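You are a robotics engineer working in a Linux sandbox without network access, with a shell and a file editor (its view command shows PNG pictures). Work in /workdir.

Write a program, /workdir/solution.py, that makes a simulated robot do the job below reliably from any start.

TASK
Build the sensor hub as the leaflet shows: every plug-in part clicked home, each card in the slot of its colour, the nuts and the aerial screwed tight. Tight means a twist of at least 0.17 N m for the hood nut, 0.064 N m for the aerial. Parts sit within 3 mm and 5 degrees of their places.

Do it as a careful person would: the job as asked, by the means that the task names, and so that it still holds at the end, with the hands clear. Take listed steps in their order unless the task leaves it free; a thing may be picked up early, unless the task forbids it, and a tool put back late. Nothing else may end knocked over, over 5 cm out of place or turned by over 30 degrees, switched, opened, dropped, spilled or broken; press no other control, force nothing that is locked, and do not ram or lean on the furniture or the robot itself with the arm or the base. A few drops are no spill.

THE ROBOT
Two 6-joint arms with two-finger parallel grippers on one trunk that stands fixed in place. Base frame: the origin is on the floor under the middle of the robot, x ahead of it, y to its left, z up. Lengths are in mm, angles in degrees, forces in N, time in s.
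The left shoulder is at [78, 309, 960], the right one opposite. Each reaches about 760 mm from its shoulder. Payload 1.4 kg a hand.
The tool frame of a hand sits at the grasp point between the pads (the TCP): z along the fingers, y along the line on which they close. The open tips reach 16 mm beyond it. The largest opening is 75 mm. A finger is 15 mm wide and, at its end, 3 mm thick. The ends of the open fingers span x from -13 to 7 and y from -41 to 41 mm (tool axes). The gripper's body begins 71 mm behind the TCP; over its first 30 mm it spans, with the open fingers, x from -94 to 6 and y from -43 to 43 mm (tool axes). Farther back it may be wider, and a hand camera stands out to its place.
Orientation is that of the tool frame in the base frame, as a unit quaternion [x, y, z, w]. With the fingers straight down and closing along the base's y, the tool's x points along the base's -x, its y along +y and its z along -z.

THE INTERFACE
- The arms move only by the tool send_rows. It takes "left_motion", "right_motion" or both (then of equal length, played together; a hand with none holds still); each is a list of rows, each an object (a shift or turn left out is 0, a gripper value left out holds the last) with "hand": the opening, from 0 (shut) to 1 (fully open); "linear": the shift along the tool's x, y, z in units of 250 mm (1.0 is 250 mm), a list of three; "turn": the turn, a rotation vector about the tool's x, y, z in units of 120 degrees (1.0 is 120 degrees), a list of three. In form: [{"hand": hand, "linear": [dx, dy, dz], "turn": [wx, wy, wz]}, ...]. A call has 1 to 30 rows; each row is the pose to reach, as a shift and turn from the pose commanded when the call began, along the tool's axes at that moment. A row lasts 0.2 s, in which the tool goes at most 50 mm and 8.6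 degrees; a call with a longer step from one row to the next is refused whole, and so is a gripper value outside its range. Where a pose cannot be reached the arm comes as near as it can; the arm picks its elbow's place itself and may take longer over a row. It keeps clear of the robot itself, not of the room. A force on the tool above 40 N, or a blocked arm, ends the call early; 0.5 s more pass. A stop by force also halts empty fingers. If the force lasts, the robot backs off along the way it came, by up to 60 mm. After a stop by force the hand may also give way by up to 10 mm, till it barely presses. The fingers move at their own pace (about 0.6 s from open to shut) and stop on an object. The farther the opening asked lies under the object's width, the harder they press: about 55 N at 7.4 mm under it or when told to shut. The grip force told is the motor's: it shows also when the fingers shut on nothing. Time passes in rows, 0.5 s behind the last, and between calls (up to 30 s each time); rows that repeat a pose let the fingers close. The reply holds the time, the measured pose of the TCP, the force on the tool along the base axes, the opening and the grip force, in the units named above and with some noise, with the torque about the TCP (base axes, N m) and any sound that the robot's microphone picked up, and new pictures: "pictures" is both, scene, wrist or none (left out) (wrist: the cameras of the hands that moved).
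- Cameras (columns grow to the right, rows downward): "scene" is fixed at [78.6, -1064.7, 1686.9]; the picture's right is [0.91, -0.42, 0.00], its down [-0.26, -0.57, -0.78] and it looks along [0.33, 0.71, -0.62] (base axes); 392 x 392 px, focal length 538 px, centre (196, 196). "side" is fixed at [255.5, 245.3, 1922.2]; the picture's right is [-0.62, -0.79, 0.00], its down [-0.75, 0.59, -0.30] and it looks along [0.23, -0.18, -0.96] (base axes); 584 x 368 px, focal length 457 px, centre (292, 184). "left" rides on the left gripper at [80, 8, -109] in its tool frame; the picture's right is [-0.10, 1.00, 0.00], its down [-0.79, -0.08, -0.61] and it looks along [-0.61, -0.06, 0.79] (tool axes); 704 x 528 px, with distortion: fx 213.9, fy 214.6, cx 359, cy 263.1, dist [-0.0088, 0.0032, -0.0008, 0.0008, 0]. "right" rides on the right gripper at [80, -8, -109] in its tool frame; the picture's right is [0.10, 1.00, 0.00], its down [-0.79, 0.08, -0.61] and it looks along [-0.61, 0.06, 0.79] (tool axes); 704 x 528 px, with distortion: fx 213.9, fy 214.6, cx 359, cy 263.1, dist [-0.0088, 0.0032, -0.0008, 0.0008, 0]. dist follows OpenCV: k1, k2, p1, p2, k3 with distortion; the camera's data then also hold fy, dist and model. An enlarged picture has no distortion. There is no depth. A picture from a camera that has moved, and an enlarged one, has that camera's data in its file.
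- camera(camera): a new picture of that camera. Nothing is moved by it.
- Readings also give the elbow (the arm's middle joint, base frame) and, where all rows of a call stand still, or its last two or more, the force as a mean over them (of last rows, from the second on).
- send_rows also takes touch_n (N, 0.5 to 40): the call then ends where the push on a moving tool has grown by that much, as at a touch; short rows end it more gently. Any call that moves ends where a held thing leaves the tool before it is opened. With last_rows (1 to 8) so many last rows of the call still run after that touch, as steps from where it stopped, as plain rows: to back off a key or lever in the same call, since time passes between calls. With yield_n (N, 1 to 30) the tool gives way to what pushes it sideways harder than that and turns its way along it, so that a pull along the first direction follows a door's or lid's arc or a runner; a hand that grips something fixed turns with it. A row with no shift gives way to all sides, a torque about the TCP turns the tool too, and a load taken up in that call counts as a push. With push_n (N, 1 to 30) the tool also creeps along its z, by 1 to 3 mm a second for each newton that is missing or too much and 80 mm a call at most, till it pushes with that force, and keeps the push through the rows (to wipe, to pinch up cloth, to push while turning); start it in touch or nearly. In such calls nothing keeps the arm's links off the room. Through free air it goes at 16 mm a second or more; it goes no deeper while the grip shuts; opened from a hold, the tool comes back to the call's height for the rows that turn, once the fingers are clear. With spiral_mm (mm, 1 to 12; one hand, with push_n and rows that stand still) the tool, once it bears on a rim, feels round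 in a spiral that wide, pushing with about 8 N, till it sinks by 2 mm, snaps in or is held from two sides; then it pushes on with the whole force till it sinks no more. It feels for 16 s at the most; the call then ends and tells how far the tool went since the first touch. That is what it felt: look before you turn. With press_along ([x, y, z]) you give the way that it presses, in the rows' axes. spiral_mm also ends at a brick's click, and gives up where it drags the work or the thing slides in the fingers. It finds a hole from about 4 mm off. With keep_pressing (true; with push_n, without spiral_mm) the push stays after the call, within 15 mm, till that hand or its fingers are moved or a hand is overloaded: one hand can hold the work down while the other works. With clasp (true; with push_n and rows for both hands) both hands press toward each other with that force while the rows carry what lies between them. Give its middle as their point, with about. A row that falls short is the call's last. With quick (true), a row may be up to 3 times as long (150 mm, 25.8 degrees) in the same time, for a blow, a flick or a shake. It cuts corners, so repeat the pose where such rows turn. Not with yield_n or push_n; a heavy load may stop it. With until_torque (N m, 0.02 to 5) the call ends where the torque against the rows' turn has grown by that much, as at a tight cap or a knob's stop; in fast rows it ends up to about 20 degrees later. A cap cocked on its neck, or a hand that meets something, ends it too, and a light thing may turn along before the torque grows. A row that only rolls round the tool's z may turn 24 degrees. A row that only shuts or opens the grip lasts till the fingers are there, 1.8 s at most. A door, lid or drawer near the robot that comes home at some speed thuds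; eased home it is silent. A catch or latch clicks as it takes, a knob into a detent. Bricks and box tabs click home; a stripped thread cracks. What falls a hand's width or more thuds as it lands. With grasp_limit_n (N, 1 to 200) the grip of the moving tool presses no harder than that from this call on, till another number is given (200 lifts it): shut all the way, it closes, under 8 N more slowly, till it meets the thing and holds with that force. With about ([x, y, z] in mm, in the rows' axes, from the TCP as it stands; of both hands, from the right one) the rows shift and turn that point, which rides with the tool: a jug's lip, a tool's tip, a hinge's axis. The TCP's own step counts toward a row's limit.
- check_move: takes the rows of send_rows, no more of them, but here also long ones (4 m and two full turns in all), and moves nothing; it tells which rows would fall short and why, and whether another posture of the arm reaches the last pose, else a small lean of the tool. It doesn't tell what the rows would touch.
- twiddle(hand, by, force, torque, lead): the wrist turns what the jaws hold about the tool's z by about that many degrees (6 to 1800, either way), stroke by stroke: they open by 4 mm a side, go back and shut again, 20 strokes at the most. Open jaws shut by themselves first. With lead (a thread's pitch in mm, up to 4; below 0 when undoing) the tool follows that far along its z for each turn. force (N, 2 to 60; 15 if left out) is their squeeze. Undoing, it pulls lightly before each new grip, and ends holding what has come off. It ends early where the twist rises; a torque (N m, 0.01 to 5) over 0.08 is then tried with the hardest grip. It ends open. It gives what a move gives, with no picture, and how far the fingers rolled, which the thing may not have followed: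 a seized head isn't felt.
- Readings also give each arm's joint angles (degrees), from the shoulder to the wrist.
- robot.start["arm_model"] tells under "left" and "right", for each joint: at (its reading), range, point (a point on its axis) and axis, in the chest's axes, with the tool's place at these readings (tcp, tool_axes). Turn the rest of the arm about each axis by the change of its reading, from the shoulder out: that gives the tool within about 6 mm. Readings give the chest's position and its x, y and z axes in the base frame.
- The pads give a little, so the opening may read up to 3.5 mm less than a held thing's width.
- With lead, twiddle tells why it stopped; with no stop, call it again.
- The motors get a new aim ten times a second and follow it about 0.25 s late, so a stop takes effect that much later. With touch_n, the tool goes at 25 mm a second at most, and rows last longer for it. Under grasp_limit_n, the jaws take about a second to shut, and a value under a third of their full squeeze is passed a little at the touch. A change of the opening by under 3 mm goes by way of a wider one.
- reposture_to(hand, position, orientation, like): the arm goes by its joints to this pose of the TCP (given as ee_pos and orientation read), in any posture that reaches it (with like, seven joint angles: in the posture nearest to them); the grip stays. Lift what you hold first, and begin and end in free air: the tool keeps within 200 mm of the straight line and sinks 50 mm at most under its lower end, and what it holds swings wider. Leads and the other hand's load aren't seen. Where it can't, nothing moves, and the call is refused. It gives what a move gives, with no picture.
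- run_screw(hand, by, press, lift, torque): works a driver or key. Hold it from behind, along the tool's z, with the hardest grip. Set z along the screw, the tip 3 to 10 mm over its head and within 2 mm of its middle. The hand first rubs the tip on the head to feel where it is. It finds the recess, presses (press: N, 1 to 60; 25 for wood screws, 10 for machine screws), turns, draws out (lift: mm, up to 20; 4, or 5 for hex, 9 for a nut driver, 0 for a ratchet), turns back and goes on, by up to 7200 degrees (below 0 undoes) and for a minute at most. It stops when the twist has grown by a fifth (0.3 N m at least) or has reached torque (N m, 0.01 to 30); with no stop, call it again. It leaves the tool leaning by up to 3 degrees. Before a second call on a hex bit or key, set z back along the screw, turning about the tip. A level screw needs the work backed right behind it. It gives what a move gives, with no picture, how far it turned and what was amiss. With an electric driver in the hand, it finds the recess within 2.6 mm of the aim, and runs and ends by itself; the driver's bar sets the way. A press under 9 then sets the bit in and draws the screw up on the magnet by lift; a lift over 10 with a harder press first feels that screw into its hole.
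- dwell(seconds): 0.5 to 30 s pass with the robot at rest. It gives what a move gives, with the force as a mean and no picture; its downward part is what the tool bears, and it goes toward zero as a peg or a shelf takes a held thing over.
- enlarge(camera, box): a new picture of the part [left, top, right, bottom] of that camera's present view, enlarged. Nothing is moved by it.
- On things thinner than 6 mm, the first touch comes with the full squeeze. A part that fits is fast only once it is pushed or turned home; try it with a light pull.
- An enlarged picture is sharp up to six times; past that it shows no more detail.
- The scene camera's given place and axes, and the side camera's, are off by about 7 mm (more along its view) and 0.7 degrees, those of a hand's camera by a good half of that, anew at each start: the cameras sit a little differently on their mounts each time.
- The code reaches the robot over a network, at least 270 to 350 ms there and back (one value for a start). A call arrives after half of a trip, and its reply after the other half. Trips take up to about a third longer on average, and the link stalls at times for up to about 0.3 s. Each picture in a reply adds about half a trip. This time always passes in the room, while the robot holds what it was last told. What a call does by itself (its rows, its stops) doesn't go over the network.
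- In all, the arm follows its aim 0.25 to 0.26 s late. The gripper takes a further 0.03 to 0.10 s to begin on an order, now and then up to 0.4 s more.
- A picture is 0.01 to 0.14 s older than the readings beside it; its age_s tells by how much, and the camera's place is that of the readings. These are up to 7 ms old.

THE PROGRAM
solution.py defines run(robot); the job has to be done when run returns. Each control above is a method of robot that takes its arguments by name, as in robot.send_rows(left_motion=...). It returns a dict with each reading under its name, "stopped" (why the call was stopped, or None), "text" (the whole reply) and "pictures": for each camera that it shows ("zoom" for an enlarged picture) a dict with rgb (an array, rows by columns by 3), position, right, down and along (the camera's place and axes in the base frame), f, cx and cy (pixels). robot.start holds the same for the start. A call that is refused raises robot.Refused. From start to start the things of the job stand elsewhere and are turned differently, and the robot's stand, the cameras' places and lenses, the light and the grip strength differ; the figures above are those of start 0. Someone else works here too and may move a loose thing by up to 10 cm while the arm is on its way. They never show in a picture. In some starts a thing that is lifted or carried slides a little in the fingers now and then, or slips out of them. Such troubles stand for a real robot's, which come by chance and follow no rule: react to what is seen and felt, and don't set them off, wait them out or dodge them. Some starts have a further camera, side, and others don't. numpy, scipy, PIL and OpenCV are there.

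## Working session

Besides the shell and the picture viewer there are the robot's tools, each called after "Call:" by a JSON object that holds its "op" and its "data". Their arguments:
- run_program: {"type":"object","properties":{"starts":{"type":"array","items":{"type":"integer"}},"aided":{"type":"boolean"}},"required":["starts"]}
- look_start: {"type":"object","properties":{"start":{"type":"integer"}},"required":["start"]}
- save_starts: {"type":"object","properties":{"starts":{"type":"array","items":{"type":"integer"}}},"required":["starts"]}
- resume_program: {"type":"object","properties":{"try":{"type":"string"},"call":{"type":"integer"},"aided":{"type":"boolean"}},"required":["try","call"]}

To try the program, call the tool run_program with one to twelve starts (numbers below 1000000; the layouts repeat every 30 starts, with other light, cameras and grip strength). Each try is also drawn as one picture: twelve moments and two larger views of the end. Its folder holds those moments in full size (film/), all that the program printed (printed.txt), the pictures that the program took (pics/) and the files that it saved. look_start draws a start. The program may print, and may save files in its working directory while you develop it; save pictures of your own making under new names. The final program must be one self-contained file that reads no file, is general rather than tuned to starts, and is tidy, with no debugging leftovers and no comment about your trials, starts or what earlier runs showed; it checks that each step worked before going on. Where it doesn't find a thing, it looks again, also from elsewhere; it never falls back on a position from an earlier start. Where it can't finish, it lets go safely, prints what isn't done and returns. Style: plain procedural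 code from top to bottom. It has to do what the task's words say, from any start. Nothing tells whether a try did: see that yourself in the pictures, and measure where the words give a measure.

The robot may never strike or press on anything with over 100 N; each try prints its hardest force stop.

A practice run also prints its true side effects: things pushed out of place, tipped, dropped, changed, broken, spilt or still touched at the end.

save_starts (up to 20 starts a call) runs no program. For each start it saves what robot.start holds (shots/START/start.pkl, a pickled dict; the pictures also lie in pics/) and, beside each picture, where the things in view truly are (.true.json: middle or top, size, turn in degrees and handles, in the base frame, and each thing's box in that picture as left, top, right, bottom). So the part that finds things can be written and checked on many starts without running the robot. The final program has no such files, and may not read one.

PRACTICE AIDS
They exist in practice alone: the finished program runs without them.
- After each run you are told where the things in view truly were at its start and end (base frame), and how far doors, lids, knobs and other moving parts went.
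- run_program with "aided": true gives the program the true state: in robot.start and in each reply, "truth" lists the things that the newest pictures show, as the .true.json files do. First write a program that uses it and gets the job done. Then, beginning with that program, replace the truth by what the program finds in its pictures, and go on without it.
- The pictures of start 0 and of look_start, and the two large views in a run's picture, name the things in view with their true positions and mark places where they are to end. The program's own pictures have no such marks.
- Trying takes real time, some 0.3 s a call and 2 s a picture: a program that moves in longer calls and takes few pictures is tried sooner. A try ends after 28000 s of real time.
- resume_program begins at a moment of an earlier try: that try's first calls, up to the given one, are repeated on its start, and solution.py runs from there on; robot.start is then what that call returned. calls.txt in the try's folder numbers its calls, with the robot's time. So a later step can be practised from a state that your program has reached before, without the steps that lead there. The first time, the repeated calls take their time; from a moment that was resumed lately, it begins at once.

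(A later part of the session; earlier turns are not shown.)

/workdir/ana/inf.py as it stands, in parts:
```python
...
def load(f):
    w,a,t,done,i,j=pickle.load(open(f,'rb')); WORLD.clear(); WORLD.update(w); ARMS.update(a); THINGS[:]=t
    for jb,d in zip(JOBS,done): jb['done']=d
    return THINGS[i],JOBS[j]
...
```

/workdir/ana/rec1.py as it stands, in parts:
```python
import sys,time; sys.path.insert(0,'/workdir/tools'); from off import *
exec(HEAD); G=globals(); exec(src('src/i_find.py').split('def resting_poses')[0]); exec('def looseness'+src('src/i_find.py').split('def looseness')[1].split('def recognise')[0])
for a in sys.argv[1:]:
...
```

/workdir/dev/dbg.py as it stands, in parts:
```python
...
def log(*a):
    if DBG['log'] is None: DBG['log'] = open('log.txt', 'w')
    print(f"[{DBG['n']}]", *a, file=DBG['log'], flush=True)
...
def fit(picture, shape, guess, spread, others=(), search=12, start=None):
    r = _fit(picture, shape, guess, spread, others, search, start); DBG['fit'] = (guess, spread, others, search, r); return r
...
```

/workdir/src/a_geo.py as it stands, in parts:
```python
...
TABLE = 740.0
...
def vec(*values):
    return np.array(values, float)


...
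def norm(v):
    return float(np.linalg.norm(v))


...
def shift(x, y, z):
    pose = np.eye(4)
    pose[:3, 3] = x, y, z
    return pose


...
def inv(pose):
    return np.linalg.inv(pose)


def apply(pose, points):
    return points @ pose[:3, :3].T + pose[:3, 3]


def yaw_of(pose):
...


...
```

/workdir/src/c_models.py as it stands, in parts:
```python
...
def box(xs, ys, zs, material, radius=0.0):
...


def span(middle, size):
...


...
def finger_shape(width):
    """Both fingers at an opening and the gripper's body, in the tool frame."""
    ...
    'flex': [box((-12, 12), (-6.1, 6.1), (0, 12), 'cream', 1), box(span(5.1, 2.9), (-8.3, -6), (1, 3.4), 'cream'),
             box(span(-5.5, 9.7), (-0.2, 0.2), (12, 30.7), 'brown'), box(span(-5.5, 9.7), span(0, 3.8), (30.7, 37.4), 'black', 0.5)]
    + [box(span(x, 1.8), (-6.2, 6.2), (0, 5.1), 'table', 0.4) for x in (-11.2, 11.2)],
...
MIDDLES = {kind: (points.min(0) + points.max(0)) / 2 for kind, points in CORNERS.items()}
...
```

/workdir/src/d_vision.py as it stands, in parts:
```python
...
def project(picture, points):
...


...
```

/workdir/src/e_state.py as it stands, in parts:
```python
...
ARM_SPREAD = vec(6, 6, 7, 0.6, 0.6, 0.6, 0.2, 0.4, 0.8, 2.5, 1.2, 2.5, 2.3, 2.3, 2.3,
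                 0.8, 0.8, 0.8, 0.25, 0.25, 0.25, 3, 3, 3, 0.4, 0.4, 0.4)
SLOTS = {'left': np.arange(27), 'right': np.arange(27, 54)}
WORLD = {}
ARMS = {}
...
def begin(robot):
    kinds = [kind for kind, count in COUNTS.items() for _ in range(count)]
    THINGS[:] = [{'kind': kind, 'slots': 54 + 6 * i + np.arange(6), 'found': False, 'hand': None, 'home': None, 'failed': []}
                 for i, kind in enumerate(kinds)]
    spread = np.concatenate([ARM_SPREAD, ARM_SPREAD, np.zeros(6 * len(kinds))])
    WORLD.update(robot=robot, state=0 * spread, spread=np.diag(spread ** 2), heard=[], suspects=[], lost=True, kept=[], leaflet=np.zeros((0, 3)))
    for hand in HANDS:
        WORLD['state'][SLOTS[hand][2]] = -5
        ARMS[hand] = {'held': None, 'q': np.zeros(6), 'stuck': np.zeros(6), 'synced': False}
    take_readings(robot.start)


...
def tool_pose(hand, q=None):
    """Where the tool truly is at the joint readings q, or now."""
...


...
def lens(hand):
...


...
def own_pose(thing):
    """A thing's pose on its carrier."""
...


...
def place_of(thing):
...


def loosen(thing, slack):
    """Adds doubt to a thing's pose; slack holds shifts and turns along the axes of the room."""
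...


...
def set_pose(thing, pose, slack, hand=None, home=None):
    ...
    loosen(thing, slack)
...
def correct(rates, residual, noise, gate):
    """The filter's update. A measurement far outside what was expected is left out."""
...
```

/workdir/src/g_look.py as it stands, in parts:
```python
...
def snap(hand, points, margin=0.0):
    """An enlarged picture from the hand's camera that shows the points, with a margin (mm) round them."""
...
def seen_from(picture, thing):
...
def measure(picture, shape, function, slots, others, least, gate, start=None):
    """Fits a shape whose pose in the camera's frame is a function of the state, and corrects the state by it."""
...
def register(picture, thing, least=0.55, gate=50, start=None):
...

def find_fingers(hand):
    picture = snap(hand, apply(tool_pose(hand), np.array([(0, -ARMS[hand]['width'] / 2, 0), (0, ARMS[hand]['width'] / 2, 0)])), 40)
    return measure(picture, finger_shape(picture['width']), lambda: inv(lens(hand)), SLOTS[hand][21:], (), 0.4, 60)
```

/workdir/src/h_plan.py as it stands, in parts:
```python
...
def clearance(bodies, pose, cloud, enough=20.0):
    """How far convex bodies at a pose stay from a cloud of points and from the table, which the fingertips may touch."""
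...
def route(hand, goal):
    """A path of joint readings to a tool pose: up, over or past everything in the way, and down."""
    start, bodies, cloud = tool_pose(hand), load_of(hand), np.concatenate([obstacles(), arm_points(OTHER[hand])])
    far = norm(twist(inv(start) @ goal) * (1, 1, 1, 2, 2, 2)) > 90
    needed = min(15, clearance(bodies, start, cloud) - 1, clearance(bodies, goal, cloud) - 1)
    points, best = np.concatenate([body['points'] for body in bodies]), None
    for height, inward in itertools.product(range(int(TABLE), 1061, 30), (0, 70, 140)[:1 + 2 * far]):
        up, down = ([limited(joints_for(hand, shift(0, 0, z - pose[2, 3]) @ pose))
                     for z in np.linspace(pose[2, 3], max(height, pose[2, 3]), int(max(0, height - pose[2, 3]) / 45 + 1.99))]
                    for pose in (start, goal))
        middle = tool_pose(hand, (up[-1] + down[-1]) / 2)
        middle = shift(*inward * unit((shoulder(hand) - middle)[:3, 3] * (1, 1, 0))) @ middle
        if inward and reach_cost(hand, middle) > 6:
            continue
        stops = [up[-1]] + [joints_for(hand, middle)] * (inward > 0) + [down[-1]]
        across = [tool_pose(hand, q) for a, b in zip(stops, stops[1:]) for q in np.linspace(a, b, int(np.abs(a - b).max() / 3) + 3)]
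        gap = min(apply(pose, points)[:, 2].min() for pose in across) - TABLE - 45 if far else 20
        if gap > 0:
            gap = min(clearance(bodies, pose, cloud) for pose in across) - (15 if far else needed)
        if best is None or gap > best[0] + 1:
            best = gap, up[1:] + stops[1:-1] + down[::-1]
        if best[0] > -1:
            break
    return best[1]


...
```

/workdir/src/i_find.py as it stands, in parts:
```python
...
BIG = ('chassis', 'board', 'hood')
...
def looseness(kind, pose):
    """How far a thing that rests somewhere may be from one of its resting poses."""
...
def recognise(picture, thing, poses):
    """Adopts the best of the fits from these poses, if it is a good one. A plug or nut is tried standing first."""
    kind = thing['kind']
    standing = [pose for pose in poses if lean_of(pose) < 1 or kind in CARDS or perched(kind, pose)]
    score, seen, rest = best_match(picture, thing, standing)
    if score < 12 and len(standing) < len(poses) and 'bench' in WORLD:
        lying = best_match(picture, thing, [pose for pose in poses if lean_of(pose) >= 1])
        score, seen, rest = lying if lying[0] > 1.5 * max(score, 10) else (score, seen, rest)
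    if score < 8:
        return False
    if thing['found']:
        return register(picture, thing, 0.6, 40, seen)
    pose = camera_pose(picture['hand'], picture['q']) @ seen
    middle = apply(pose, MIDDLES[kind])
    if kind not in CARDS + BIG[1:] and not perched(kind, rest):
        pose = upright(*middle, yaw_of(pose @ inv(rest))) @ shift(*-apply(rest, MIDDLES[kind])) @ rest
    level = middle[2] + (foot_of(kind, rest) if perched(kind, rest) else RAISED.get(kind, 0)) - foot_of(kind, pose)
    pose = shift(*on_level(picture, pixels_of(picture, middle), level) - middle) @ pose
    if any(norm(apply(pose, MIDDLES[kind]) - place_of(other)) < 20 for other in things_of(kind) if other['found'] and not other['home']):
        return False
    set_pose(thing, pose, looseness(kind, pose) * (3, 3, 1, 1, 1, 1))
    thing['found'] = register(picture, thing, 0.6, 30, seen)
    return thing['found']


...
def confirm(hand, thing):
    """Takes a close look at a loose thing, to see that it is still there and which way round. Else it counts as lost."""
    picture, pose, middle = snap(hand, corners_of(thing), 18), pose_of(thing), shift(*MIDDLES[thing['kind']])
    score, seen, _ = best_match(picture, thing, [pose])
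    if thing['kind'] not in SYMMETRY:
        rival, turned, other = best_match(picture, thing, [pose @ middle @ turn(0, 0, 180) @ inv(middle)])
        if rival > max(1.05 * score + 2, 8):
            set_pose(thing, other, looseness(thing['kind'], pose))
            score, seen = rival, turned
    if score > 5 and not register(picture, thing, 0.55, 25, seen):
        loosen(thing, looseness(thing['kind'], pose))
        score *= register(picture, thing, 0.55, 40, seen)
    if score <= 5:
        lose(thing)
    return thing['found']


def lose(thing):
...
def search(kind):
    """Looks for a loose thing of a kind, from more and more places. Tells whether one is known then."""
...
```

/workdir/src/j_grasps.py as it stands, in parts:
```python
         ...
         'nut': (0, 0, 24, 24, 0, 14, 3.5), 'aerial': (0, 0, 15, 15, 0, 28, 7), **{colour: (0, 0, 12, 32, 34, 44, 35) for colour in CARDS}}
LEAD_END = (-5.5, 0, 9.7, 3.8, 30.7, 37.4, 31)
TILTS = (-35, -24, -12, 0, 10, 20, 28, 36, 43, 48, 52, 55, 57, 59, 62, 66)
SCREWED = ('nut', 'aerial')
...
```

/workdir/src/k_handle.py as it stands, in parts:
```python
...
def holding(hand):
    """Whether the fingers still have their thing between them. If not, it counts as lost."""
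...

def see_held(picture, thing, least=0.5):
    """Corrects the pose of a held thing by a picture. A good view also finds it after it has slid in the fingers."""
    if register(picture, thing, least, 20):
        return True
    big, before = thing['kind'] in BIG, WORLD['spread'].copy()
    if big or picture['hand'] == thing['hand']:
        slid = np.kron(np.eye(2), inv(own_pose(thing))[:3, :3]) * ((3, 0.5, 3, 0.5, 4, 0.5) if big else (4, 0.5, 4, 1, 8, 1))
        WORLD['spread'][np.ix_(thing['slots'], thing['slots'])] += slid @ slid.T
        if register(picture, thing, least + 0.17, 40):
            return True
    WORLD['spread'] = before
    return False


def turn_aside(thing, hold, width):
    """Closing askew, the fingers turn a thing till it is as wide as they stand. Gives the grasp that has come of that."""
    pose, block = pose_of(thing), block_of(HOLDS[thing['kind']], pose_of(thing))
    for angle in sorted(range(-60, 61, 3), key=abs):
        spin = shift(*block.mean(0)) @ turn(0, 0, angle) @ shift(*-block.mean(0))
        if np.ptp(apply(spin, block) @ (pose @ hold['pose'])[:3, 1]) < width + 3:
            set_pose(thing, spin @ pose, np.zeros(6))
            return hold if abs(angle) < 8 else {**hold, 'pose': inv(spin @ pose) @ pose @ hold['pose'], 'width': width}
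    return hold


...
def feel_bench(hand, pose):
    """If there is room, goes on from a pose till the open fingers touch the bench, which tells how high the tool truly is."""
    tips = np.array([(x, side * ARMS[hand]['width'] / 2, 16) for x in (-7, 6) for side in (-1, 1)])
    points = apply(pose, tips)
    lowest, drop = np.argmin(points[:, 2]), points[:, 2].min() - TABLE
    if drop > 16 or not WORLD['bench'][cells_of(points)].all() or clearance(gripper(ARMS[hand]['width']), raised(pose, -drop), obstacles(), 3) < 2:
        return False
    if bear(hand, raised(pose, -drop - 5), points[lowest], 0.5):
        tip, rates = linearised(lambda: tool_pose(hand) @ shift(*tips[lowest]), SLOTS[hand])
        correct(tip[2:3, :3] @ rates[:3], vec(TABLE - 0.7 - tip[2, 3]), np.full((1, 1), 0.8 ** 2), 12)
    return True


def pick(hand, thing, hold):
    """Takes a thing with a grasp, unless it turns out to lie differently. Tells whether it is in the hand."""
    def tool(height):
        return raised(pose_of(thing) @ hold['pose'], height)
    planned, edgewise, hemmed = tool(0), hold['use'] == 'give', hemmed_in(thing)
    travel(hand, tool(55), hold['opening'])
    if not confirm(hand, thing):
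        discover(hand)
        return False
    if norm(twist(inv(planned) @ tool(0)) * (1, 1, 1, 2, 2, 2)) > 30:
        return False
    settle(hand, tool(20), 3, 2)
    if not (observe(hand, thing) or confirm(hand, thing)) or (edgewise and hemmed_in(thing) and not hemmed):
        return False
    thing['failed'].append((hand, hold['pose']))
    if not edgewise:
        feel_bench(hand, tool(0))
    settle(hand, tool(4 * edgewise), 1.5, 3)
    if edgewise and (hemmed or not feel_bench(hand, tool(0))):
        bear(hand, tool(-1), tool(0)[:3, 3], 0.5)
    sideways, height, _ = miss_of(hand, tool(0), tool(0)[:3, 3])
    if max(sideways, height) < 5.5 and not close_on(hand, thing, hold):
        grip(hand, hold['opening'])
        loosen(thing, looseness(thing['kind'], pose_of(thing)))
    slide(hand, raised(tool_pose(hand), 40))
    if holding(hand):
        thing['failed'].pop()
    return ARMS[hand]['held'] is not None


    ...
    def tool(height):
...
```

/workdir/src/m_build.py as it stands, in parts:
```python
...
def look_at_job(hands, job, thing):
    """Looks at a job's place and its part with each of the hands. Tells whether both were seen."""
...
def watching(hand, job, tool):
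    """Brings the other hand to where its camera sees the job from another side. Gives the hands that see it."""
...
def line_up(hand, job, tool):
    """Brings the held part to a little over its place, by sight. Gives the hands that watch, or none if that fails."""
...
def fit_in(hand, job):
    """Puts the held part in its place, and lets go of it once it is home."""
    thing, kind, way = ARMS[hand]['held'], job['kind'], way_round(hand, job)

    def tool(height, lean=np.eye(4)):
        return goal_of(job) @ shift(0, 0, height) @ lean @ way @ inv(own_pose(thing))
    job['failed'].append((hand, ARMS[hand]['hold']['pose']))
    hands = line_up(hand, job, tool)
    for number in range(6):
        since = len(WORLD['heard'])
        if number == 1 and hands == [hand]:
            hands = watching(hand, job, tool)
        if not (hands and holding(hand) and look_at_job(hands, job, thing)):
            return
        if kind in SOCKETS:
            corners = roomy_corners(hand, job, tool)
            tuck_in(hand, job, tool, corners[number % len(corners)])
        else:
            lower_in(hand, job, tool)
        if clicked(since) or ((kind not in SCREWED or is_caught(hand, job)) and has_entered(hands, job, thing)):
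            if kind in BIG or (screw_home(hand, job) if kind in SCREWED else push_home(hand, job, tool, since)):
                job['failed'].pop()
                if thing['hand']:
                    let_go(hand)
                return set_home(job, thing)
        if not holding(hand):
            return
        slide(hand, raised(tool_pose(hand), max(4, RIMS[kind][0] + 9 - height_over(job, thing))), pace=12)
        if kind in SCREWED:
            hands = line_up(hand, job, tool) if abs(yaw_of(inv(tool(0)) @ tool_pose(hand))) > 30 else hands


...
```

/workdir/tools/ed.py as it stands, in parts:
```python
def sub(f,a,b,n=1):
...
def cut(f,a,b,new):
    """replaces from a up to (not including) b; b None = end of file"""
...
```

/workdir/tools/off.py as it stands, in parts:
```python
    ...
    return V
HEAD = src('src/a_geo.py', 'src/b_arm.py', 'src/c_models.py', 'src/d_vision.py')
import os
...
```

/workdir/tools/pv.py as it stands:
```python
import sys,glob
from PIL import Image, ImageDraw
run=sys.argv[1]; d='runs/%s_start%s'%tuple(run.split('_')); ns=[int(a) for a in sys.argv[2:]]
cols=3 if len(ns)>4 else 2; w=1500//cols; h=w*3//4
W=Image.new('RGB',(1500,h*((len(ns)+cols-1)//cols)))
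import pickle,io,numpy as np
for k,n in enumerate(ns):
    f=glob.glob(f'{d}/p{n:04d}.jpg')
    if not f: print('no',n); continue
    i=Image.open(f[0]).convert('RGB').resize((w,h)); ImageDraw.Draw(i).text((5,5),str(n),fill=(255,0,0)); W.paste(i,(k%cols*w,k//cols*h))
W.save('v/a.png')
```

```bash
cd /workdir; python3 - <<'E'
import pickle,numpy as np,re
np.set_printoptions(precision=0,suppress=True,linewidth=200)
for run,a,b in (('029_start310',476,483),('029_start332',489,496),('026_start272',196,203)):
    C=pickle.load(open(f'runs/{run}/calls.pkl','rb')); print(run)
    for l in open(f'runs/{run}/log.txt'):
        m=re.match(r'\[(\d+)\]',l)
        if m and a-8<=int(m[1])<=b+3 and re.search(r'pick r|pick l|line_up|>  ?send|lose|recog',l): print('    ',l.strip()[:170])
    for n in range(a,b):
        name,kw,r,x=C[n-1]
        if name!='enlarge': print(n,name[:4],r.get('time'),r.get('right_ee_pos'),r.get('right_contact_force'),r.get('right_grip_width'),r.get('right_grasp_force'),x['right']['q'],x['right']['aim'])
E
```

```text
029_start310
     [472] t987 pick right hood fit w56 open72 tilt20 at [ 587.9 -377.3  740.8] yaw -87.0 lean 0.3 q[-9. 58. 53. 51. 86. -6.]
     [478] t999   close_on -> True width 55.5 of 56.0
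     [479] t1000 line_up right hood goal [441.3 -14.9 758.6] yaw -88.2 lean 0.1
     [480]    > send_rows stopped in row 9 (right hand): the held thing left the tool; the commanded pose is now the measured one stopped in row 9 (right hand): the held thing
     [480] t1004 lose hood [ 512. -366.  874.]
     [482] t1008   line_up -> []  q[ 37.  42.  55.  68. 100.  40.]
477 send 997.1 [584.2, -373.9, 821.6] [-0.1, 0.9, 1.2] 71.9 0.2 [-9. 59. 52. 51. 86. -6.] [-9. 60. 53. 50. 85. -6.]
478 send 998.8 [584.3, -373.2, 821.0] [-0.8, -0.8, 1.0] 55.5 51.1 [-9. 59. 52. 51. 86. -6.] [-9. 60. 53. 50. 85. -6.]
479 send 1000.3 [581.1, -373.4, 857.2] [0.5, 0.3, -3.6] 55.5 51.0 [-9. 58. 45. 59. 85. -6.] [-9. 56. 44. 59. 86. -6.]
480 send 1003.6 [518.5, -363.2, 915.5] [-0.9, 0.6, 0.4] 0.0 38.9 [-9. 58. 32. 86. 86. -6.] [ 37.  40.  56.  67. 101.  39.]
481 repo 1004.7 [517.8, -362.7, 915.0] [-1.7, -0.1, -1.1] 0.0 39.1 [-9. 58. 32. 86. 85. -6.] [-9. 58. 32. 86. 86. -6.]
482 send 1007.8 [438.6, -14.1, 944.2] [3.9, 4.4, 0.9] 0.0 39.7 [ 37.  42.  55.  68. 100.  40.] [ 37.  41.  56.  67. 101.  40.]
029_start332
     [483] t1036 pick right hood fit w56 open72 tilt62 at [ 731.5 -293.4  739. ] yaw -45.1 lean 0.4 q[ -8.  70.  49.   8.  46. -30.]
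     [491] t1053   close_on -> True width 55.6 of 56.0
     [492] t1055 line_up right hood goal [437.7 -12.2 758.2] yaw -90.1 lean 0.1
     [493]    > send_rows stopped in row 13 (right hand): the held thing left the tool; the commanded pose is now the measured one heard: thud | stopped in row 13 (right hand)
     [493] t1058 lose hood [589. -48. 911.]
     [495] t1062   line_up -> []  q[ 53.  13. 116.  -4. 136.  33.]
489 send 1049.8 [722.4, -295.0, 834.2] [-1.9, 0.8, 0.9] 71.9 0.0 [ -8.  69.  51.   7.  46. -31.] [ -8.  68.  51.   6.  46. -31.]
490 send 1051.1 [723.0, -294.3, 833.3] [-1.4, -0.5, 1.0] 71.9 0.1 [ -8.  69.  52.   5.  45. -31.] [ -8.  70.  51.   5.  45. -30.]
491 send 1052.9 [723.3, -294.1, 832.9] [-6.1, 1.8, 0.0] 55.6 58.4 [ -8.  69.  51.   5.  45. -30.] [ -8.  70.  51.   5.  45. -30.]
492 send 1054.6 [720.7, -294.7, 867.0] [1.2, 0.0, -4.0] 55.6 57.4 [ -8.  66.  48.  13.  45. -31.] [ -8.  63.  47.  11.  44. -30.]
493 send 1058.5 [579.8, -35.9, 974.5] [-0.7, -1.7, 0.1] 0.0 44.7 [ 30.  31.  85.   6. 103.   9.] [ 53.  11. 116.  -6. 137.  33.]
494 repo 1059.7 [580.2, -36.6, 975.5] [0.0, -1.2, 0.3] 0.0 45.2 [ 30.  31.  85.   6. 103.   9.] [ 30.  31.  85.   6. 103.   9.]
495 send 1061.8 [416.8, 0.0, 959.1] [2.2, 3.2, -0.3] 0.0 45.1 [ 53.  13. 116.  -4. 136.  33.] [ 53.  12. 117.  -5. 136.  33.]
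026_start272
     [189] t367 lose hood [ 728. -294.  780.]
     [190]   recog p190 hood 0 no 0.1s
     [192]   recog p192 hood 2 YES [ 730. -291.  780.] -45 0 0.4s
     [192] t373 pick right hood fit w56 open72 tilt60 at [ 730.5 -290.7  740.1] yaw -45.2 lean 0.3 q[ -7.  69.  47.  12.  48. -31.]
     [198] t386   close_on -> True width 55.7 of 56.0
     [199] t387 line_up right hood goal [441.3 -20.2 758.3] yaw -92.1 lean 0.1
     [200]    > send_rows stopped in row 17 (right hand): the held thing left the tool; the commanded pose is now the measured one heard: thud | stopped in row 17 (right hand)
     [202] t395 lose hood [448. -17. 911.]
     [202] t395   line_up -> []  q[ 51.  12. 113.   1. 135.  36.]
     [204]   recog p204 hood 2 no [ 655. -264.  740.] 0.3s
     [206]   recog p206 hood 0 no 0.0s
197 send 383.9 [724.2, -296.2, 836.3] [0.3, 0.1, 0.4] 72.1 0.1 [ -8.  70.  45.  14.  47. -32.] [ -8.  71.  46.  12.  47. -32.]
198 send 385.6 [724.5, -296.7, 833.2] [2.6, -0.9, 3.3] 55.7 57.7 [ -8.  70.  46.  13.  47. -32.] [ -8.  71.  46.  12.  47. -32.]
199 send 387.4 [722.7, -296.0, 872.4] [3.9, 0.4, -3.6] 55.7 57.6 [ -8.  68.  41.  21.  47. -32.] [ -8.  65.  41.  19.  46. -32.]
200 send 391.8 [574.7, -96.0, 1013.1] [-0.4, -1.6, 1.1] 0.0 42.9 [22. 33. 63. 39. 92.  3.] [ 51.  13. 114.  -1. 136.  36.]
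201 repo 392.9 [581.8, -96.0, 1028.6] [0.3, 0.3, 1.2] 0.0 43.1 [22. 33. 61. 39. 92.  3.] [22. 32. 62. 38. 92.  3.]
202 send 395.0 [425.7, -5.1, 972.8] [2.1, 3.3, 0.4] 0.0 42.3 [ 51.  12. 113.   1. 135.  36.] [ 51.  11. 114.  -1. 136.  36.]
```

```bash
cd /workdir; python3 - <<'E'
import glob,re,collections
g=collections.defaultdict(list)
for d in sorted(glob.glob('runs/01[5-9]_start*')+glob.glob('runs/02*_start*')):
    try: L=open(d+'/log.txt').read().split('\n')
    except: continue
    cur=None; scr=False
    for l in L:
        m=re.search(r'^\[(\d+)\] t(\d+) pick (left|right) (\w+) (\w+) w(\d+) open\d+ tilt(\d+)',l)
        if m: p=m; cur=None; scr=False
        if 'pick -> True' in l: cur=[d[5:].replace('_start','_'),p[1],int(p[7]),None]; g[(p[4] if p[4] not in('blue','red','yellow') else 'card'),(p[6] if p[4] in('hood','board') else '')].append(cur)
        if 'screw_home' in l or 'NOTE DROP' in l or 'tuck_in' in l or 'lower_in' in l: scr=True
        if cur and 'left the tool' in l and not scr: cur[3]=re.match(r'\[(\d+)',l)[1]
for k in sorted(g): print(k,len(g[k]),[f'{c[0]}@{c[3]}t{c[2]}' for c in g[k] if c[3]])
print([c[2] for c in g['hood','56']])
E
```

```text
('aerial', '') 23 ['023_127@470t1']
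('board', '22') 37 ['026_284@269t10']
('board', '32') 1 []
('board', '39') 31 ['020_61@184t1']
('board', '40') 3 []
('board', '44') 3 []
('card', '') 134 ['025_181@485t24']
('flex', '') 217 ['026_279@108t0']
('fuse', '') 117 []
('hood', '16') 3 []
('hood', '18') 15 []
('hood', '52') 3 []
('hood', '56') 34 ['026_272@200t60', '029_310@480t20', '029_332@493t62']
('nut', '') 150 ['023_120@349t0', '023_125@253t0', '023_125@441t0', '023_126@276t0', '023_126@474t0', '023_127@364t0', '023_79@135t20']
('relay', '') 163 []
('terminal', '') 145 []
[28, 20, 20, 28, 61, 36, 36, 51, 61, 28, 20, 44, 20, 10, 60, 48, 28, 20, 36, 36, 36, 28, 62, 36, 43, 28, 43, 28, 52, 20, 31, 36, 12, 20]
```

```bash
cd /workdir; cat tools/ev.py | head -50; ls runs/029_start310/ | grep -v -E "^p[0-9]|^ck_|^jobs_"; tail -c 1500 runs/029_start310/printed.txt
```

```text
# ev.py run... : one compact line of events per run
import sys,re,glob
for a in sys.argv[1:]:
  for run in sorted(glob.glob('/workdir/runs/'+(a.replace('_','_start') if '_' in a else a+'_start*'))):
    out=[]; 
    for l in open(run+'/log.txt',errors='ignore'):
        m=re.match(r'\[(\d+)\] +(?:t(\d+) +)?(.*)',l)
        if not m:
            if 'Error' in l: out.append('CRASH:'+l.strip()[:60])
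            continue
        n,t,s=m.groups(); w=s.split()
        if not w: continue
        if s.startswith('do_job ====='): out.append(f'\n  [{n}] t{t} {w[2].upper()}')
        elif s.startswith('do_job ->') and 'False' in s: out.append('**NOTDONE**')
        elif w[0]=='pick' and w[1]!='->': out.append(f'{w[2]}:{w[1][0]}{w[3][0]}{w[6][4:]}')
        elif s.startswith('pick -> False'): out[-1]+=f'!{n}'
        elif s.startswith('close_on -> False'): out[-1]+=f'(w{w[4]}/{w[6]})'
        elif w[0]=='put_down': out.append('>')
        elif w[0]=='hand_over' and w[1]=='->': out.append('H' if w[2]=='True' else f'H!{n}')
        elif w[0]=='lose': out.append(f'lose({w[1]})@{n}')
        elif w[0]=='drag' and w[1]=='->': out.append('DRAG'+re.sub(r' +',' ',s[7:]).split(' 7')[0].replace('[ ','[')+']')
        elif w[0]=='line_up' and w[1]=='->' and w[2]=='[]': out.append(f'lineup!{n}')
        elif w[0] in('enter','has_entered'): out.append('E' if w[3]=='True' else f'e!{n}'+re.sub(r' +',' ',s[s.index('['):]).replace('[ ','[').rsplit(' ',3)[0][:16])
        elif w[0]=='push_home': out.append('P' if w[2]=='True' else f'p!{n}')
        elif w[0]=='lies_home': out.append('L' if w[2]=='True' else f'l!{n}')
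        elif w[0]=='screw_home' and w[1]=='->': out.append('S' if w[2]=='True' else f's!{n}')
        elif w[0]=='feel_round': out.append('~')
        elif w[0]=='NOTE': out.append('{'+s[5:]+'}')
        elif w[0]=='>' and ('stopped' in s or 'pop' in s or 'thud' in s or 'crack' in s or 'reach' in s):
            k='force' if 'force' in s else 'left' if 'left the tool' in s else 'pop' if 'pop' in s else 'thud' if 'thud' in s else 'crack' if 'crack' in s else 'reach' if 'reach' in s else 'tq' if 'torque' in s or 'twist' in s else s[2:40]
            out.append(f'<{k}@{n}>')
        elif w[0]=='REFUSED': out.append(f'<REFUSED@{n}>')
        elif s.startswith('CHECKPOINT survey'): out.append(f'surveyed@{n}')
    s=' '.join(out)
    s=re.sub(r'\n  \[\d+\] t\d+ (\w+) \w+:[lr]f-?\d+ (E|E [PLS]|P) ?(?=\n|$)',lambda m:' '+m.group(1).lower()+'✓ ',s)
    print(run.split('/')[-1],s)
calls.pkl
calls.txt
film
film.png
log.txt
pics
printed.txt
solution.py
t 2236 cpu 358 not:
```

```bash
cd /workdir; export OMP_NUM_THREADS=1 OPENBLAS_NUM_THREADS=1; grep -o "see p[0-9]* . board ok" runs/029_start310/log.txt | awk '{n=substr($2,2)} n>767 && n<900 {printf "%s%s ", n,$3}'; python3 tools/pv.py 029_310 $(grep -o "see p[0-9]* . board ok" runs/029_start310/log.txt | awk '{n=substr($2,2)} n>767 && n<900 {print n}' | sed -n '1p;2p;3p;5p')
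```

```text
795r 797r 830r 832r 853r 882r 884r 899r 
```

View /workdir/v/a.png

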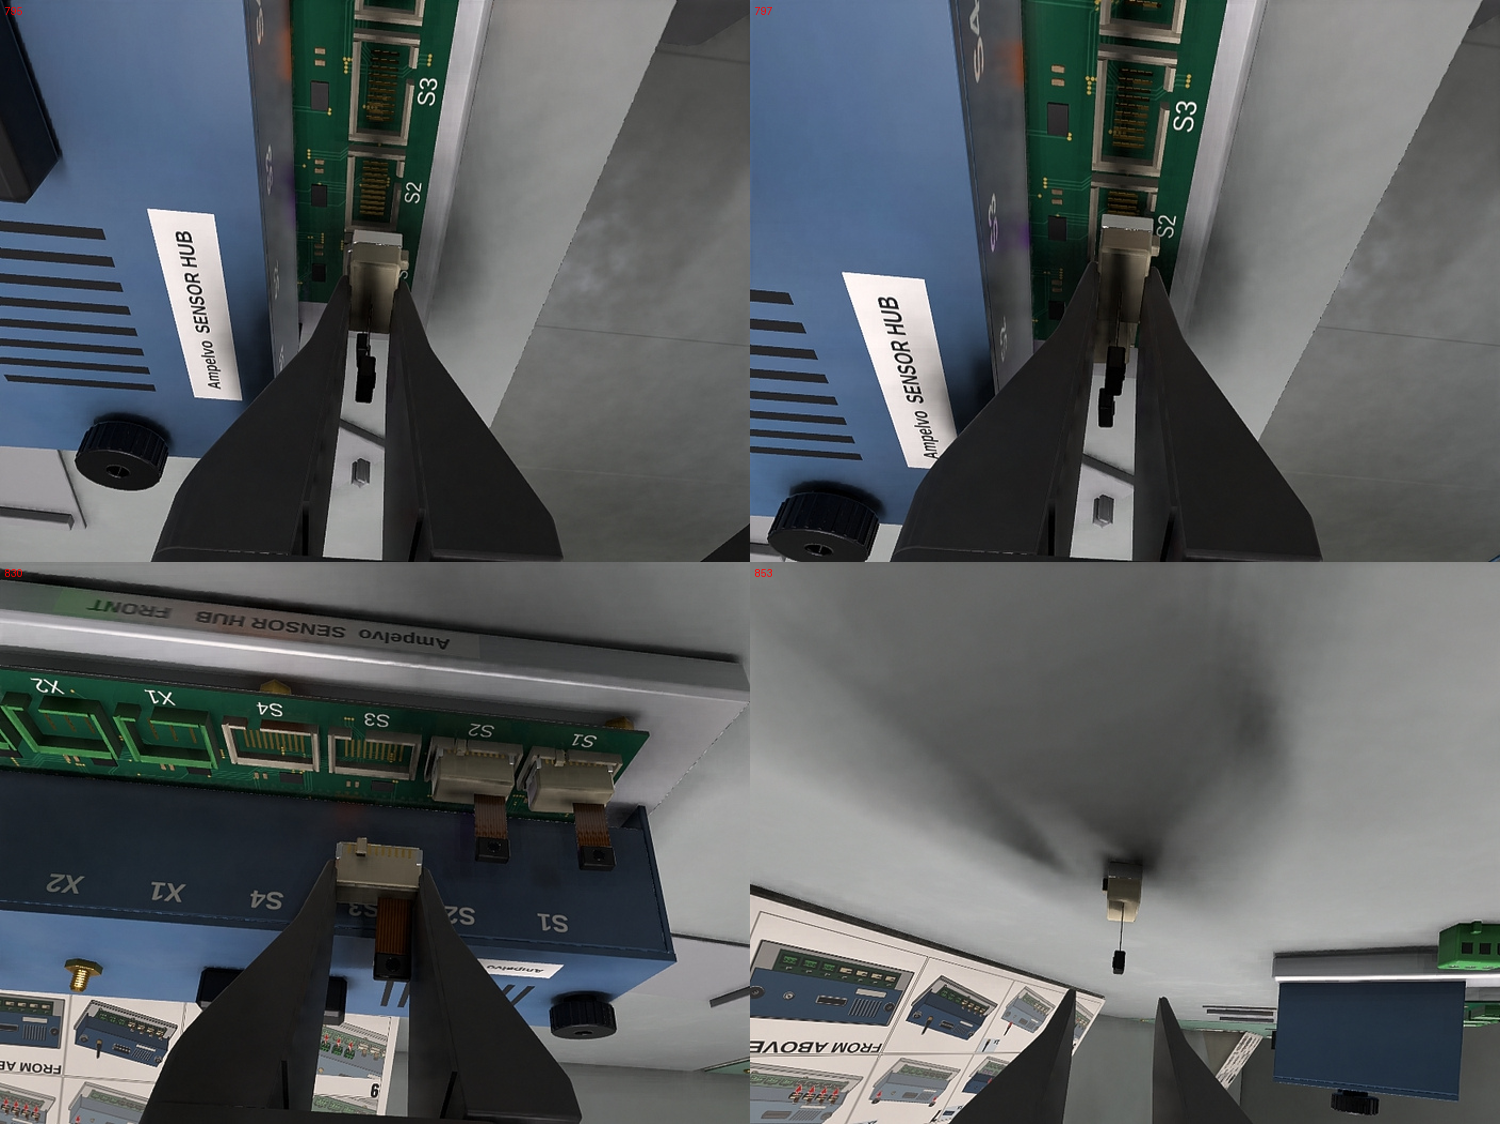

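```bash
cd /workdir; cat > /tmp/e1.py <<'E'
exec(open('tools/ed.py').read())
sub('src/h_plan.py',"""    needed = min(15, clearance(bodies, start, cloud) - 1, clearance(bodies, goal, cloud) - 1)
""","""    needed = 15 if far else np.clip(min(clearance(bodies, start, cloud), clearance(bodies, goal, cloud)) - 1, 1, 15)
""")
sub('src/h_plan.py',"""        if gap > 0:
            gap = min(clearance(bodies, pose, cloud) for pose in across) - (15 if far else needed)
""","""        gap = min(clearance(bodies, pose, cloud) for pose in across) - needed if gap > 0 else gap - 100
""")
cut('src/g_look.py','def find_fingers(hand):',None,'''def find_fingers(hand):
    """Finds how the camera sits on the hand, from the fingers in its picture."""
    picture = snap(hand, apply(tool_pose(hand), np.array([(0, -ARMS[hand]['width'] / 2, 0), (0, ARMS[hand]['width'] / 2, 0)])), 40)
    shape, guess, spread = finger_shape(picture['width']), inv(lens(hand)), np.diag(4 * ARM_SPREAD[21:] ** 2)
    fits = [fit(picture, shape, guess, spread, (), 60, shift(0, 0, away) @ guess) for away in range(-12, 13, 4)]
    measure(picture, shape, lambda: inv(lens(hand)), SLOTS[hand][21:], (), 0.66, 60, max(fits, key=lambda each: each[1])[0])
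''')
sub('src/k_handle.py',"""        correct(tip[2:3, :3] @ rates[:3], vec(TABLE - 0.7 - tip[2, 3]), np.full((1, 1), 0.8 ** 2), 12)
""","""        if not correct(tip[2:3, :3] @ rates[:3], vec(TABLE - 0.7 - tip[2, 3]), np.full((1, 1), 0.8 ** 2), 12):
            slots, farther = SLOTS[hand][[12, 14, 21, 23]], vec(-1.1, 1.7, 1.1, -1.7)
            WORLD['spread'][np.ix_(slots, slots)] += np.outer(farther, farther)
""")
sub('src/k_handle.py','''which tells how high the tool truly is."""''','''which tells how high the tool truly is.

    A touch at quite another height casts doubt on how far the fingertips are from the camera."""''')
cut('src/k_handle.py','def see_held(','def turn_aside','''def see_held(picture, thing, least=0.5):
    """Corrects the pose of a held thing by a picture. A good view also finds it after it has visibly slid in the fingers."""
    if register(picture, thing, least, 20):
        return True
    big, before = thing['kind'] in BIG, {key: WORLD[key].copy() for key in ('state', 'spread')}
    ends, expected = np.outer((0, 2), MIDDLES[thing['kind']]), seen_from(picture, thing)
    slid = np.kron(np.eye(2), inv(own_pose(thing))[:3, :3]) * ((3, 0.5, 3, 0.5, 4, 0.5) if big else (4, 0.5, 4, 1, 8, 1))
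    WORLD['spread'][np.ix_(thing['slots'], thing['slots'])] += slid @ slid.T
    seen = register(picture, thing, least + 0.17, 40)
    moved = project(picture, apply(seen_from(picture, thing), ends)) - project(picture, apply(expected, ends))
    if not seen or (not big and np.abs(moved).max() * expected[2, 3] / picture['f'] < 1.5):
        WORLD.update(before)
    return seen


''')
sub('src/k_handle.py',"""    thing['failed'].append((hand, hold['pose']))
    if not edgewise:""","""    thing['failed'].append((hand, hold['pose']))
    thing['elusive'] = False
    if not edgewise:""")
sub('src/e_state.py',"'home': None, 'failed': []}","'home': None,\n                  'failed': [], 'elusive': False}")
sub('src/i_find.py',"""    set_pose(thing, pose, looseness(kind, pose) * (3, 3, 1, 1, 1, 1))
""","""    thing['elusive'] = 'anchor' in thing and norm(apply(pose, MIDDLES[kind]) - place_of(thing)) < 10
    set_pose(thing, pose, looseness(kind, pose) * (3, 3, 1, 1, 1, 1))
""")
sub('src/i_find.py',"""    if score <= 5:
        lose(thing)""","""    if score <= 5 and not thing['elusive']:
        lose(thing)""")
sub('src/i_find.py','''and which way round. Else it counts as lost."""''','''and which way round. Else it counts as lost.

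    One that was missed like this before, and then found again in the same place, is taken to be there."""''')
sub('src/c_models.py',"(12, 30.7), 'brown'), box(span(-5.5, 9.7), span(0, 3.8), (30.7, 37.4)","(12, 31.2), 'brown'), box(span(-5.5, 9.7), span(0, 3.8), (31.2, 38)")
sub('src/j_grasps.py',"30.7, 37.4, 31)","31.2, 38, 31.5)")
sub('src/m_build.py',"""    hands = line_up(hand, job, tool)
    for number in range(6):
        since = len(WORLD['heard'])
        if number == 1 and hands == [hand]:
            hands = watching(hand, job, tool)
        if not (hands and holding(hand) and look_at_job(hands, job, thing)):
            return
""","""    for number in range(6):
        if number % 2 == 0 or abs(yaw_of(inv(tool(0)) @ tool_pose(hand))) > 30:
            hands = line_up(hand, job, tool)
        elif hands == [hand]:
            hands = watching(hand, job, tool)
        if not (hands and holding(hand) and (look_at_job(hands, job, thing) or kind not in BIG)):
            return
        since = len(WORLD['heard'])
""")
sub('src/m_build.py',"""        if kind in SCREWED:
            hands = line_up(hand, job, tool) if abs(yaw_of(inv(tool(0)) @ tool_pose(hand))) > 30 else hands
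""","""        loosen(thing, np.array((1.2, 1.2, 1.2, 2, 2, 0.5)) * (kind not in BIG))
""")
E
python3 /tmp/e1.py; cat tools/ed.py; export OMP_NUM_THREADS=1 OPENBLAS_NUM_THREADS=1; python3 tools/ev.py 029_361 029_367 029_373 029_376 | cut -c1-420
```

```text
def sub(f,a,b,n=1):
    f='/workdir/'+f; s=open(f).read(); assert a in s,(f,a); open(f,'w').write(s.replace(a,b) if n==0 else s.replace(a,b,n))
def cut(f,a,b,new):
    """replaces from a up to (not including) b; b None = end of file"""
    f='/workdir/'+f; s=open(f).read(); i=s.index(a); j=len(s) if b is None else s.index(b,i+1); open(f,'w').write(s[:i]+new+s[j:])
029_start361 surveyed@51 fuse:lf0 > fuse:lf0 > terminal:lf0 > nut:rf0 > DRAG [423.6 94.]  board✓ 
  [163] t306 BLUE blue:lg0 H {DROP blue [453. 184. 847.]} lose(blue)@192 blue:lg13!212 blue:lg8 > blue:rg1 H e!267[1.4 0.8 15.5 0. > lose(blue)@278 blue:rg10 H E P 
  [333] t661 RED red:lg1 H {DROP red [432. 115. 849.]} lose(red)@360 red:lc48 lose(red)@389 lose(flex)@390!394 red:lg18 lose(red)@401!403 red:lc43!405 red:lc36 > red:rg2 H E P 
  [458] t939 RELAY relay:rf10 {DROP relay [448.  14. 838.]} lose(relay)@472 relay:lf32 lose(relay)@488!490 relay:lc10 lose(relay)@492!494 relay:lf28 E P 
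  [516] t1090 RELAY relay:lf10 {DROP relay [446.  11. 838.]} lose(relay)@528 relay:rf46 lose(relay)@549!551 relay:lc36 lose(relay)@554!556 relay:lf20 lose(relay)@558!560 relay:lc20!562 relay:lc36!564 relay:lc10!566 relay:lc10 lose(relay)@568!571 relay:rc24 > relay:rc35 lose(relay)@590!592 relay:rc35 lose(relay)@598!600 **NOTDONE** 
  [600] t1355 FUSE fuse:lf0 {DROP fuse [402.  -1. 837.]} lose(fuse)@618 relay:lc20!632 relay:lc10!634 relay:lc20 > lose(relay)@649 fuse:lc62 lose(fuse)@659!659 fuse:lf0 e!677[-5.4 -1.4 20.8 P 
  [687] t1561 HOOD hood:rf36 {DROP hood [ 488. -134.  835.]} lose(hood)@704 hood:rf36 lineup!752 > fuse:rf34 lose(fuse)@769!770 hood:lf43 E 
  [805] t1810 NUT nut:lf0 lose(nut)@808!809 nut:lf0 {DROP nut [462. 228. 886.]} lose(nut)@828 nut:rf0 > nut:lf0 {tug2.0h5.9} E {rise1.1} <tq@906> <left@942> S 
  [960] t2150 FLEX flex:rf0 > flex:lf0 {DROP flex [396. 167. 898.]} <thud@991> lose(flex)@993 <reach@998> <reach@1000> flex:rf0 > flex:lf28 > flex:lf10 E P 
  [1065] t2398 TERMINAL terminal:lf0 {DROP terminal [384.  15. 886.]} <thud@1075> lose(terminal)@1077 terminal:rf0 P 
  [1097] t2468 AERIAL aerial:rf1 > aerial:lf4 {DROP aerial [431.  13. 927.]} lose(aerial)@1125 lose(aerial)@1209
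029_start367 surveyed@50 flex:rf0 > terminal:lf0 > DRAG [432.5 24.3] 
  [102] t174 BOARD blue:lc0 > yellow:lc0 > relay:lf0 > board:lf27 > board:lf9 E 
  [186] t356 BLUE blue:rg0 H {DROP blue [447. 137. 849.]} lose(blue)@213 blue:lc0(w0.0/11.5)!230 blue:lc20 lose(blue)@232!234 blue:lc10(w0.4/10.0)!242 blue:lc0 > blue:rg11 H E P 
  [295] t591 RED red:lc20(w0.1/32.9)!304 red:lc20 lose(red)@306!308 red:lc20 > red:lg1 H {DROP red [465.  64. 848.]} lose(red)@349 red:lr28 lose(red)@382!384 **NOTDONE** 
  [459] t918 RELAY relay:rf0 {DROP relay [455. -89. 791.]} > lose(relay)@480 relay:lf0 > relay:rf20 E P 
  [529] t1088 RELAY relay:lf0 > relay:rf10 {DROP relay [464. -34. 815.]} lose(relay)@559 relay:lc20 lose(relay)@573!576 relay:lc52 lose(relay)@578!580 relay:lc20 lose(relay)@582!584 relay:lc20 > relay:lf38!606 relay:lc35 lose(relay)@608!610 relay:lf38!622 relay:lc48 > relay:lf38!638 relay:lc35!640 **NOTDONE** 
  [640] t1411 FUSE fuse:lf20 {DROP fuse [441. -57. 835.]} lose(fuse)@652 red:lr20 lose(red)@660!662 fuse:rf43 > lose(fuse)@679 fuse:lc62 lose(fuse)@689!691 fuse:lf29 P 
  [716] t1611 HOOD hood:rf28 e!748[-2.1 1.6 11.2 0 e!759[-2.8 0.8 11.8 0 e!770[-1.9 1.7 10.6 e!781[-1.6 2.2 10.2 e!792[-1.5 2.3 9. e!799[-1.1 2.3 8.1 > hood:rf28 e!842[-2.8 0.4 7.1 e!853[-2.3 0.7 5.1 e!864[-2.6 0.8 11.4 e!875[-1.4 -0.5 5.8 e!886[-1.8 0.7 4.8 e!897[-2.4 0.3 5. > hood:rf43 e!939[-0.9 0.2 4.5 e!950[-0.7 1.1 4.1 e!961[-0.6 0.9 4.1 e!972[-0.3 0.8 3.7 e!983[-0.5 1.4 3.5 e!994[-0.9 0.8 3.9 > hood:rf43 e!103
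  [1194] t2434 NUT **NOTDONE** 
  [1194] t2434 FLEX flex:rf28 {DROP flex [395. 112. 894.]} <thud@1203> lose(flex)@1205 flex:lf28 > flex:lf0 E P 
  [1276] t2646 TERMINAL terminal:lf10 {DROP terminal [424. -23. 885.]} <thud@1286> lose(terminal)@1288 terminal:rf0 P 
  [1316] t2751 AERIAL **NOTDONE**
029_start373 surveyed@51 red:lg1!56 red:lc0 > relay:lf28 > relay:rf10 > fuse:rf0 > nut:rf0 > nut:rf0 lose(nut)@136!137 nut:rf0 > DRAG [413.2 -20.] 
  [176] t339 BOARD red:lg0 > relay:lf0 > board:lf37 > board:lf9 E 
  [250] t512 BLUE blue:lf26!258 blue:lc0(w0.0/32.4)!268 blue:lc20(w0.0/32.3)!277 blue:lc0 > blue:lg1 H {DROP blue [452.  75. 846.]} lose(blue)@318 
  [320] t647 BOARD board:rf10 lose(board)@322!325 blue:rc10 lose(blue)@334!334 blue:rc10!345 blue:rc10!347 blue:rc10!349 blue:rc10 <send_rows stopped in row 12 (right han@356> <send_rows stopped in row 17 (right han@358>!360 blue:rc10 lose(blue)@362!364 board:rf10 e!407[-1.9 -0.8 2.3 E lose(blue)@420 lose(blue)@427 lose(blue)@433 lose(blue)@439 lose(blue)@445 lose(blue)@451 lose(blue)@457 lose(blue)@463 lose(blue)@46
  [475] t1031 RED red:lg1 H {DROP red [449.  -4. 847.]} lose(red)@499 red:rr28(w0.0/34.6)!519 red:lr20 lose(red)@522!523 red:lr20(w0.0/24.6)!538 red:lr28 lose(red)@540!542 red:lc20!544 red:rc36 lose(red)@550!550 red:lc20 > red:lg1 H e!606[-4.1 6.9 21.3 e!617[-2.7 4.8 21. e!628[-1.5 4.8 21.5 e!639[-2.2 4. 21.4 e!650[-1. 2.4 21.4 e!661[-2.2 3. 21.3 > lose(red)@670 red:lg28 > red:lg1 H e!732[1.3 0.7 21.7 e!743[-0.3 0.2 
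  [953] t2040 RELAY relay:rf0 {DROP relay [ 467. -111.  849.]} lose(relay)@967 relay:rf17 lose(relay)@978!980 relay:rf20 E P 
  [1002] t2173 RELAY relay:rf28 {DROP relay [470. -78. 842.]} lose(relay)@1014 relay:lf28 lineup!1034 > relay:lf28 e!1067[6.1 5.2 21.7 e!1077[-6.1 7.4 8.2 E P 
  [1090] t2393 FUSE fuse:rf0 {DROP fuse [402. -94. 836.]} lose(fuse)@1104 fuse:lf55 > lose(fuse)@1126 fuse:rf43 lose(fuse)@1139!1141 fuse:rc55 > fuse:rf0 P 
  [1177] t2670 HOOD hood:rf52 {DROP hood [ 451. -546.  837.]} lose(hood)@1195
029_start376 surveyed@50 relay:lf0 > flex:rf0 > DRAG [413.4 39.3]  board✓ 
  [130] t270 BLUE blue:lg3 H {DROP blue [431. 148. 858.]} lose(blue)@156 blue:lf22 E P 
  [189] t386 RED red:lc0 > red:lg1 H {DROP red [412.  59. 849.]} lose(red)@230 **NOTDONE** 
  [304] t620 RELAY relay:rf0 {DROP relay [464. -58. 840.]} lose(relay)@317 red:lc0 > relay:lf28 e!364[14.9 11.4 33.9  e!374[14.4 13.8 32.7 e!382[21.6 11.6 23.2 e!391[-0.2 21.2 23.8 e!400[11.6 4.4 17.1 > relay:lf28 e!436[14.5 -5.2 8.4 e!446[10.3 3.2 11.7 e!455[12.1 -5.1 8.2 e!464[11. 3.5 11.1 e!472[12.1 -5.3 8.2 e!481[10.6 1.1 12. -0 > relay:lf0 > relay:rf0 lose(relay)@519!519 relay:lf28 > relay:rf0 e!555[8.5 -3.8 17.
  [579] t1277 RELAY relay:rf21 lose(relay)@586!588 relay:rc36 > relay:rf0 {DROP relay [436. -46. 835.]} lose(relay)@617 relay:lc43!633 relay:lc35 lose(relay)@635!638 relay:lf20 E P 
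  [661] t1494 FUSE fuse:lf10 {DROP fuse [407. -55. 822.]} lose(fuse)@673 fuse:lf20 e!698[-14.9 -2.2 -0. e!707[-13.1 11.5 -1.2 P 
  [716] t1625 HOOD hood:rf28 {DROP hood [ 535. -230.  838.]} lose(hood)@733 nut:rr28 > hood:rc0 lose(hood)@761!762 fuse:rc0 > hood:rf20 e!809[2. -7. 23.3 e!817[1.5 -9.3 22.6 e!825[3.7 -8.2 20.8 e!833[1.6 -7. 18.8 e!842[-0.9 -7.9 17. e!850[-1.2 -9.1 15.1 > hood:rf31 e!888[-4.5 11.8 27. e!897[-0.7 9.7 17.2 e!905[-0.6 9.8 18.5 e!913[-0.1 10.1 18.5 e!921[-0.3 10.1 18.7 e!929[-1.1 10. 18.8 > hood:rf36 e!967[-0.5 -7.6 20. 
  [1129] t2552 NUT **NOTDONE** 
  [1129] t2552 FLEX flex:lf28 {DROP flex [388.  92. 894.]} <thud@1140> lose(flex)@1142 flex:rf28 e!1164[-4.9 -2.6 4.2 E P 
  [1179] t2677 TERMINAL terminal:rf0 {DROP terminal [413. -20. 885.]} lose(terminal)@1192 terminal:rf20
```

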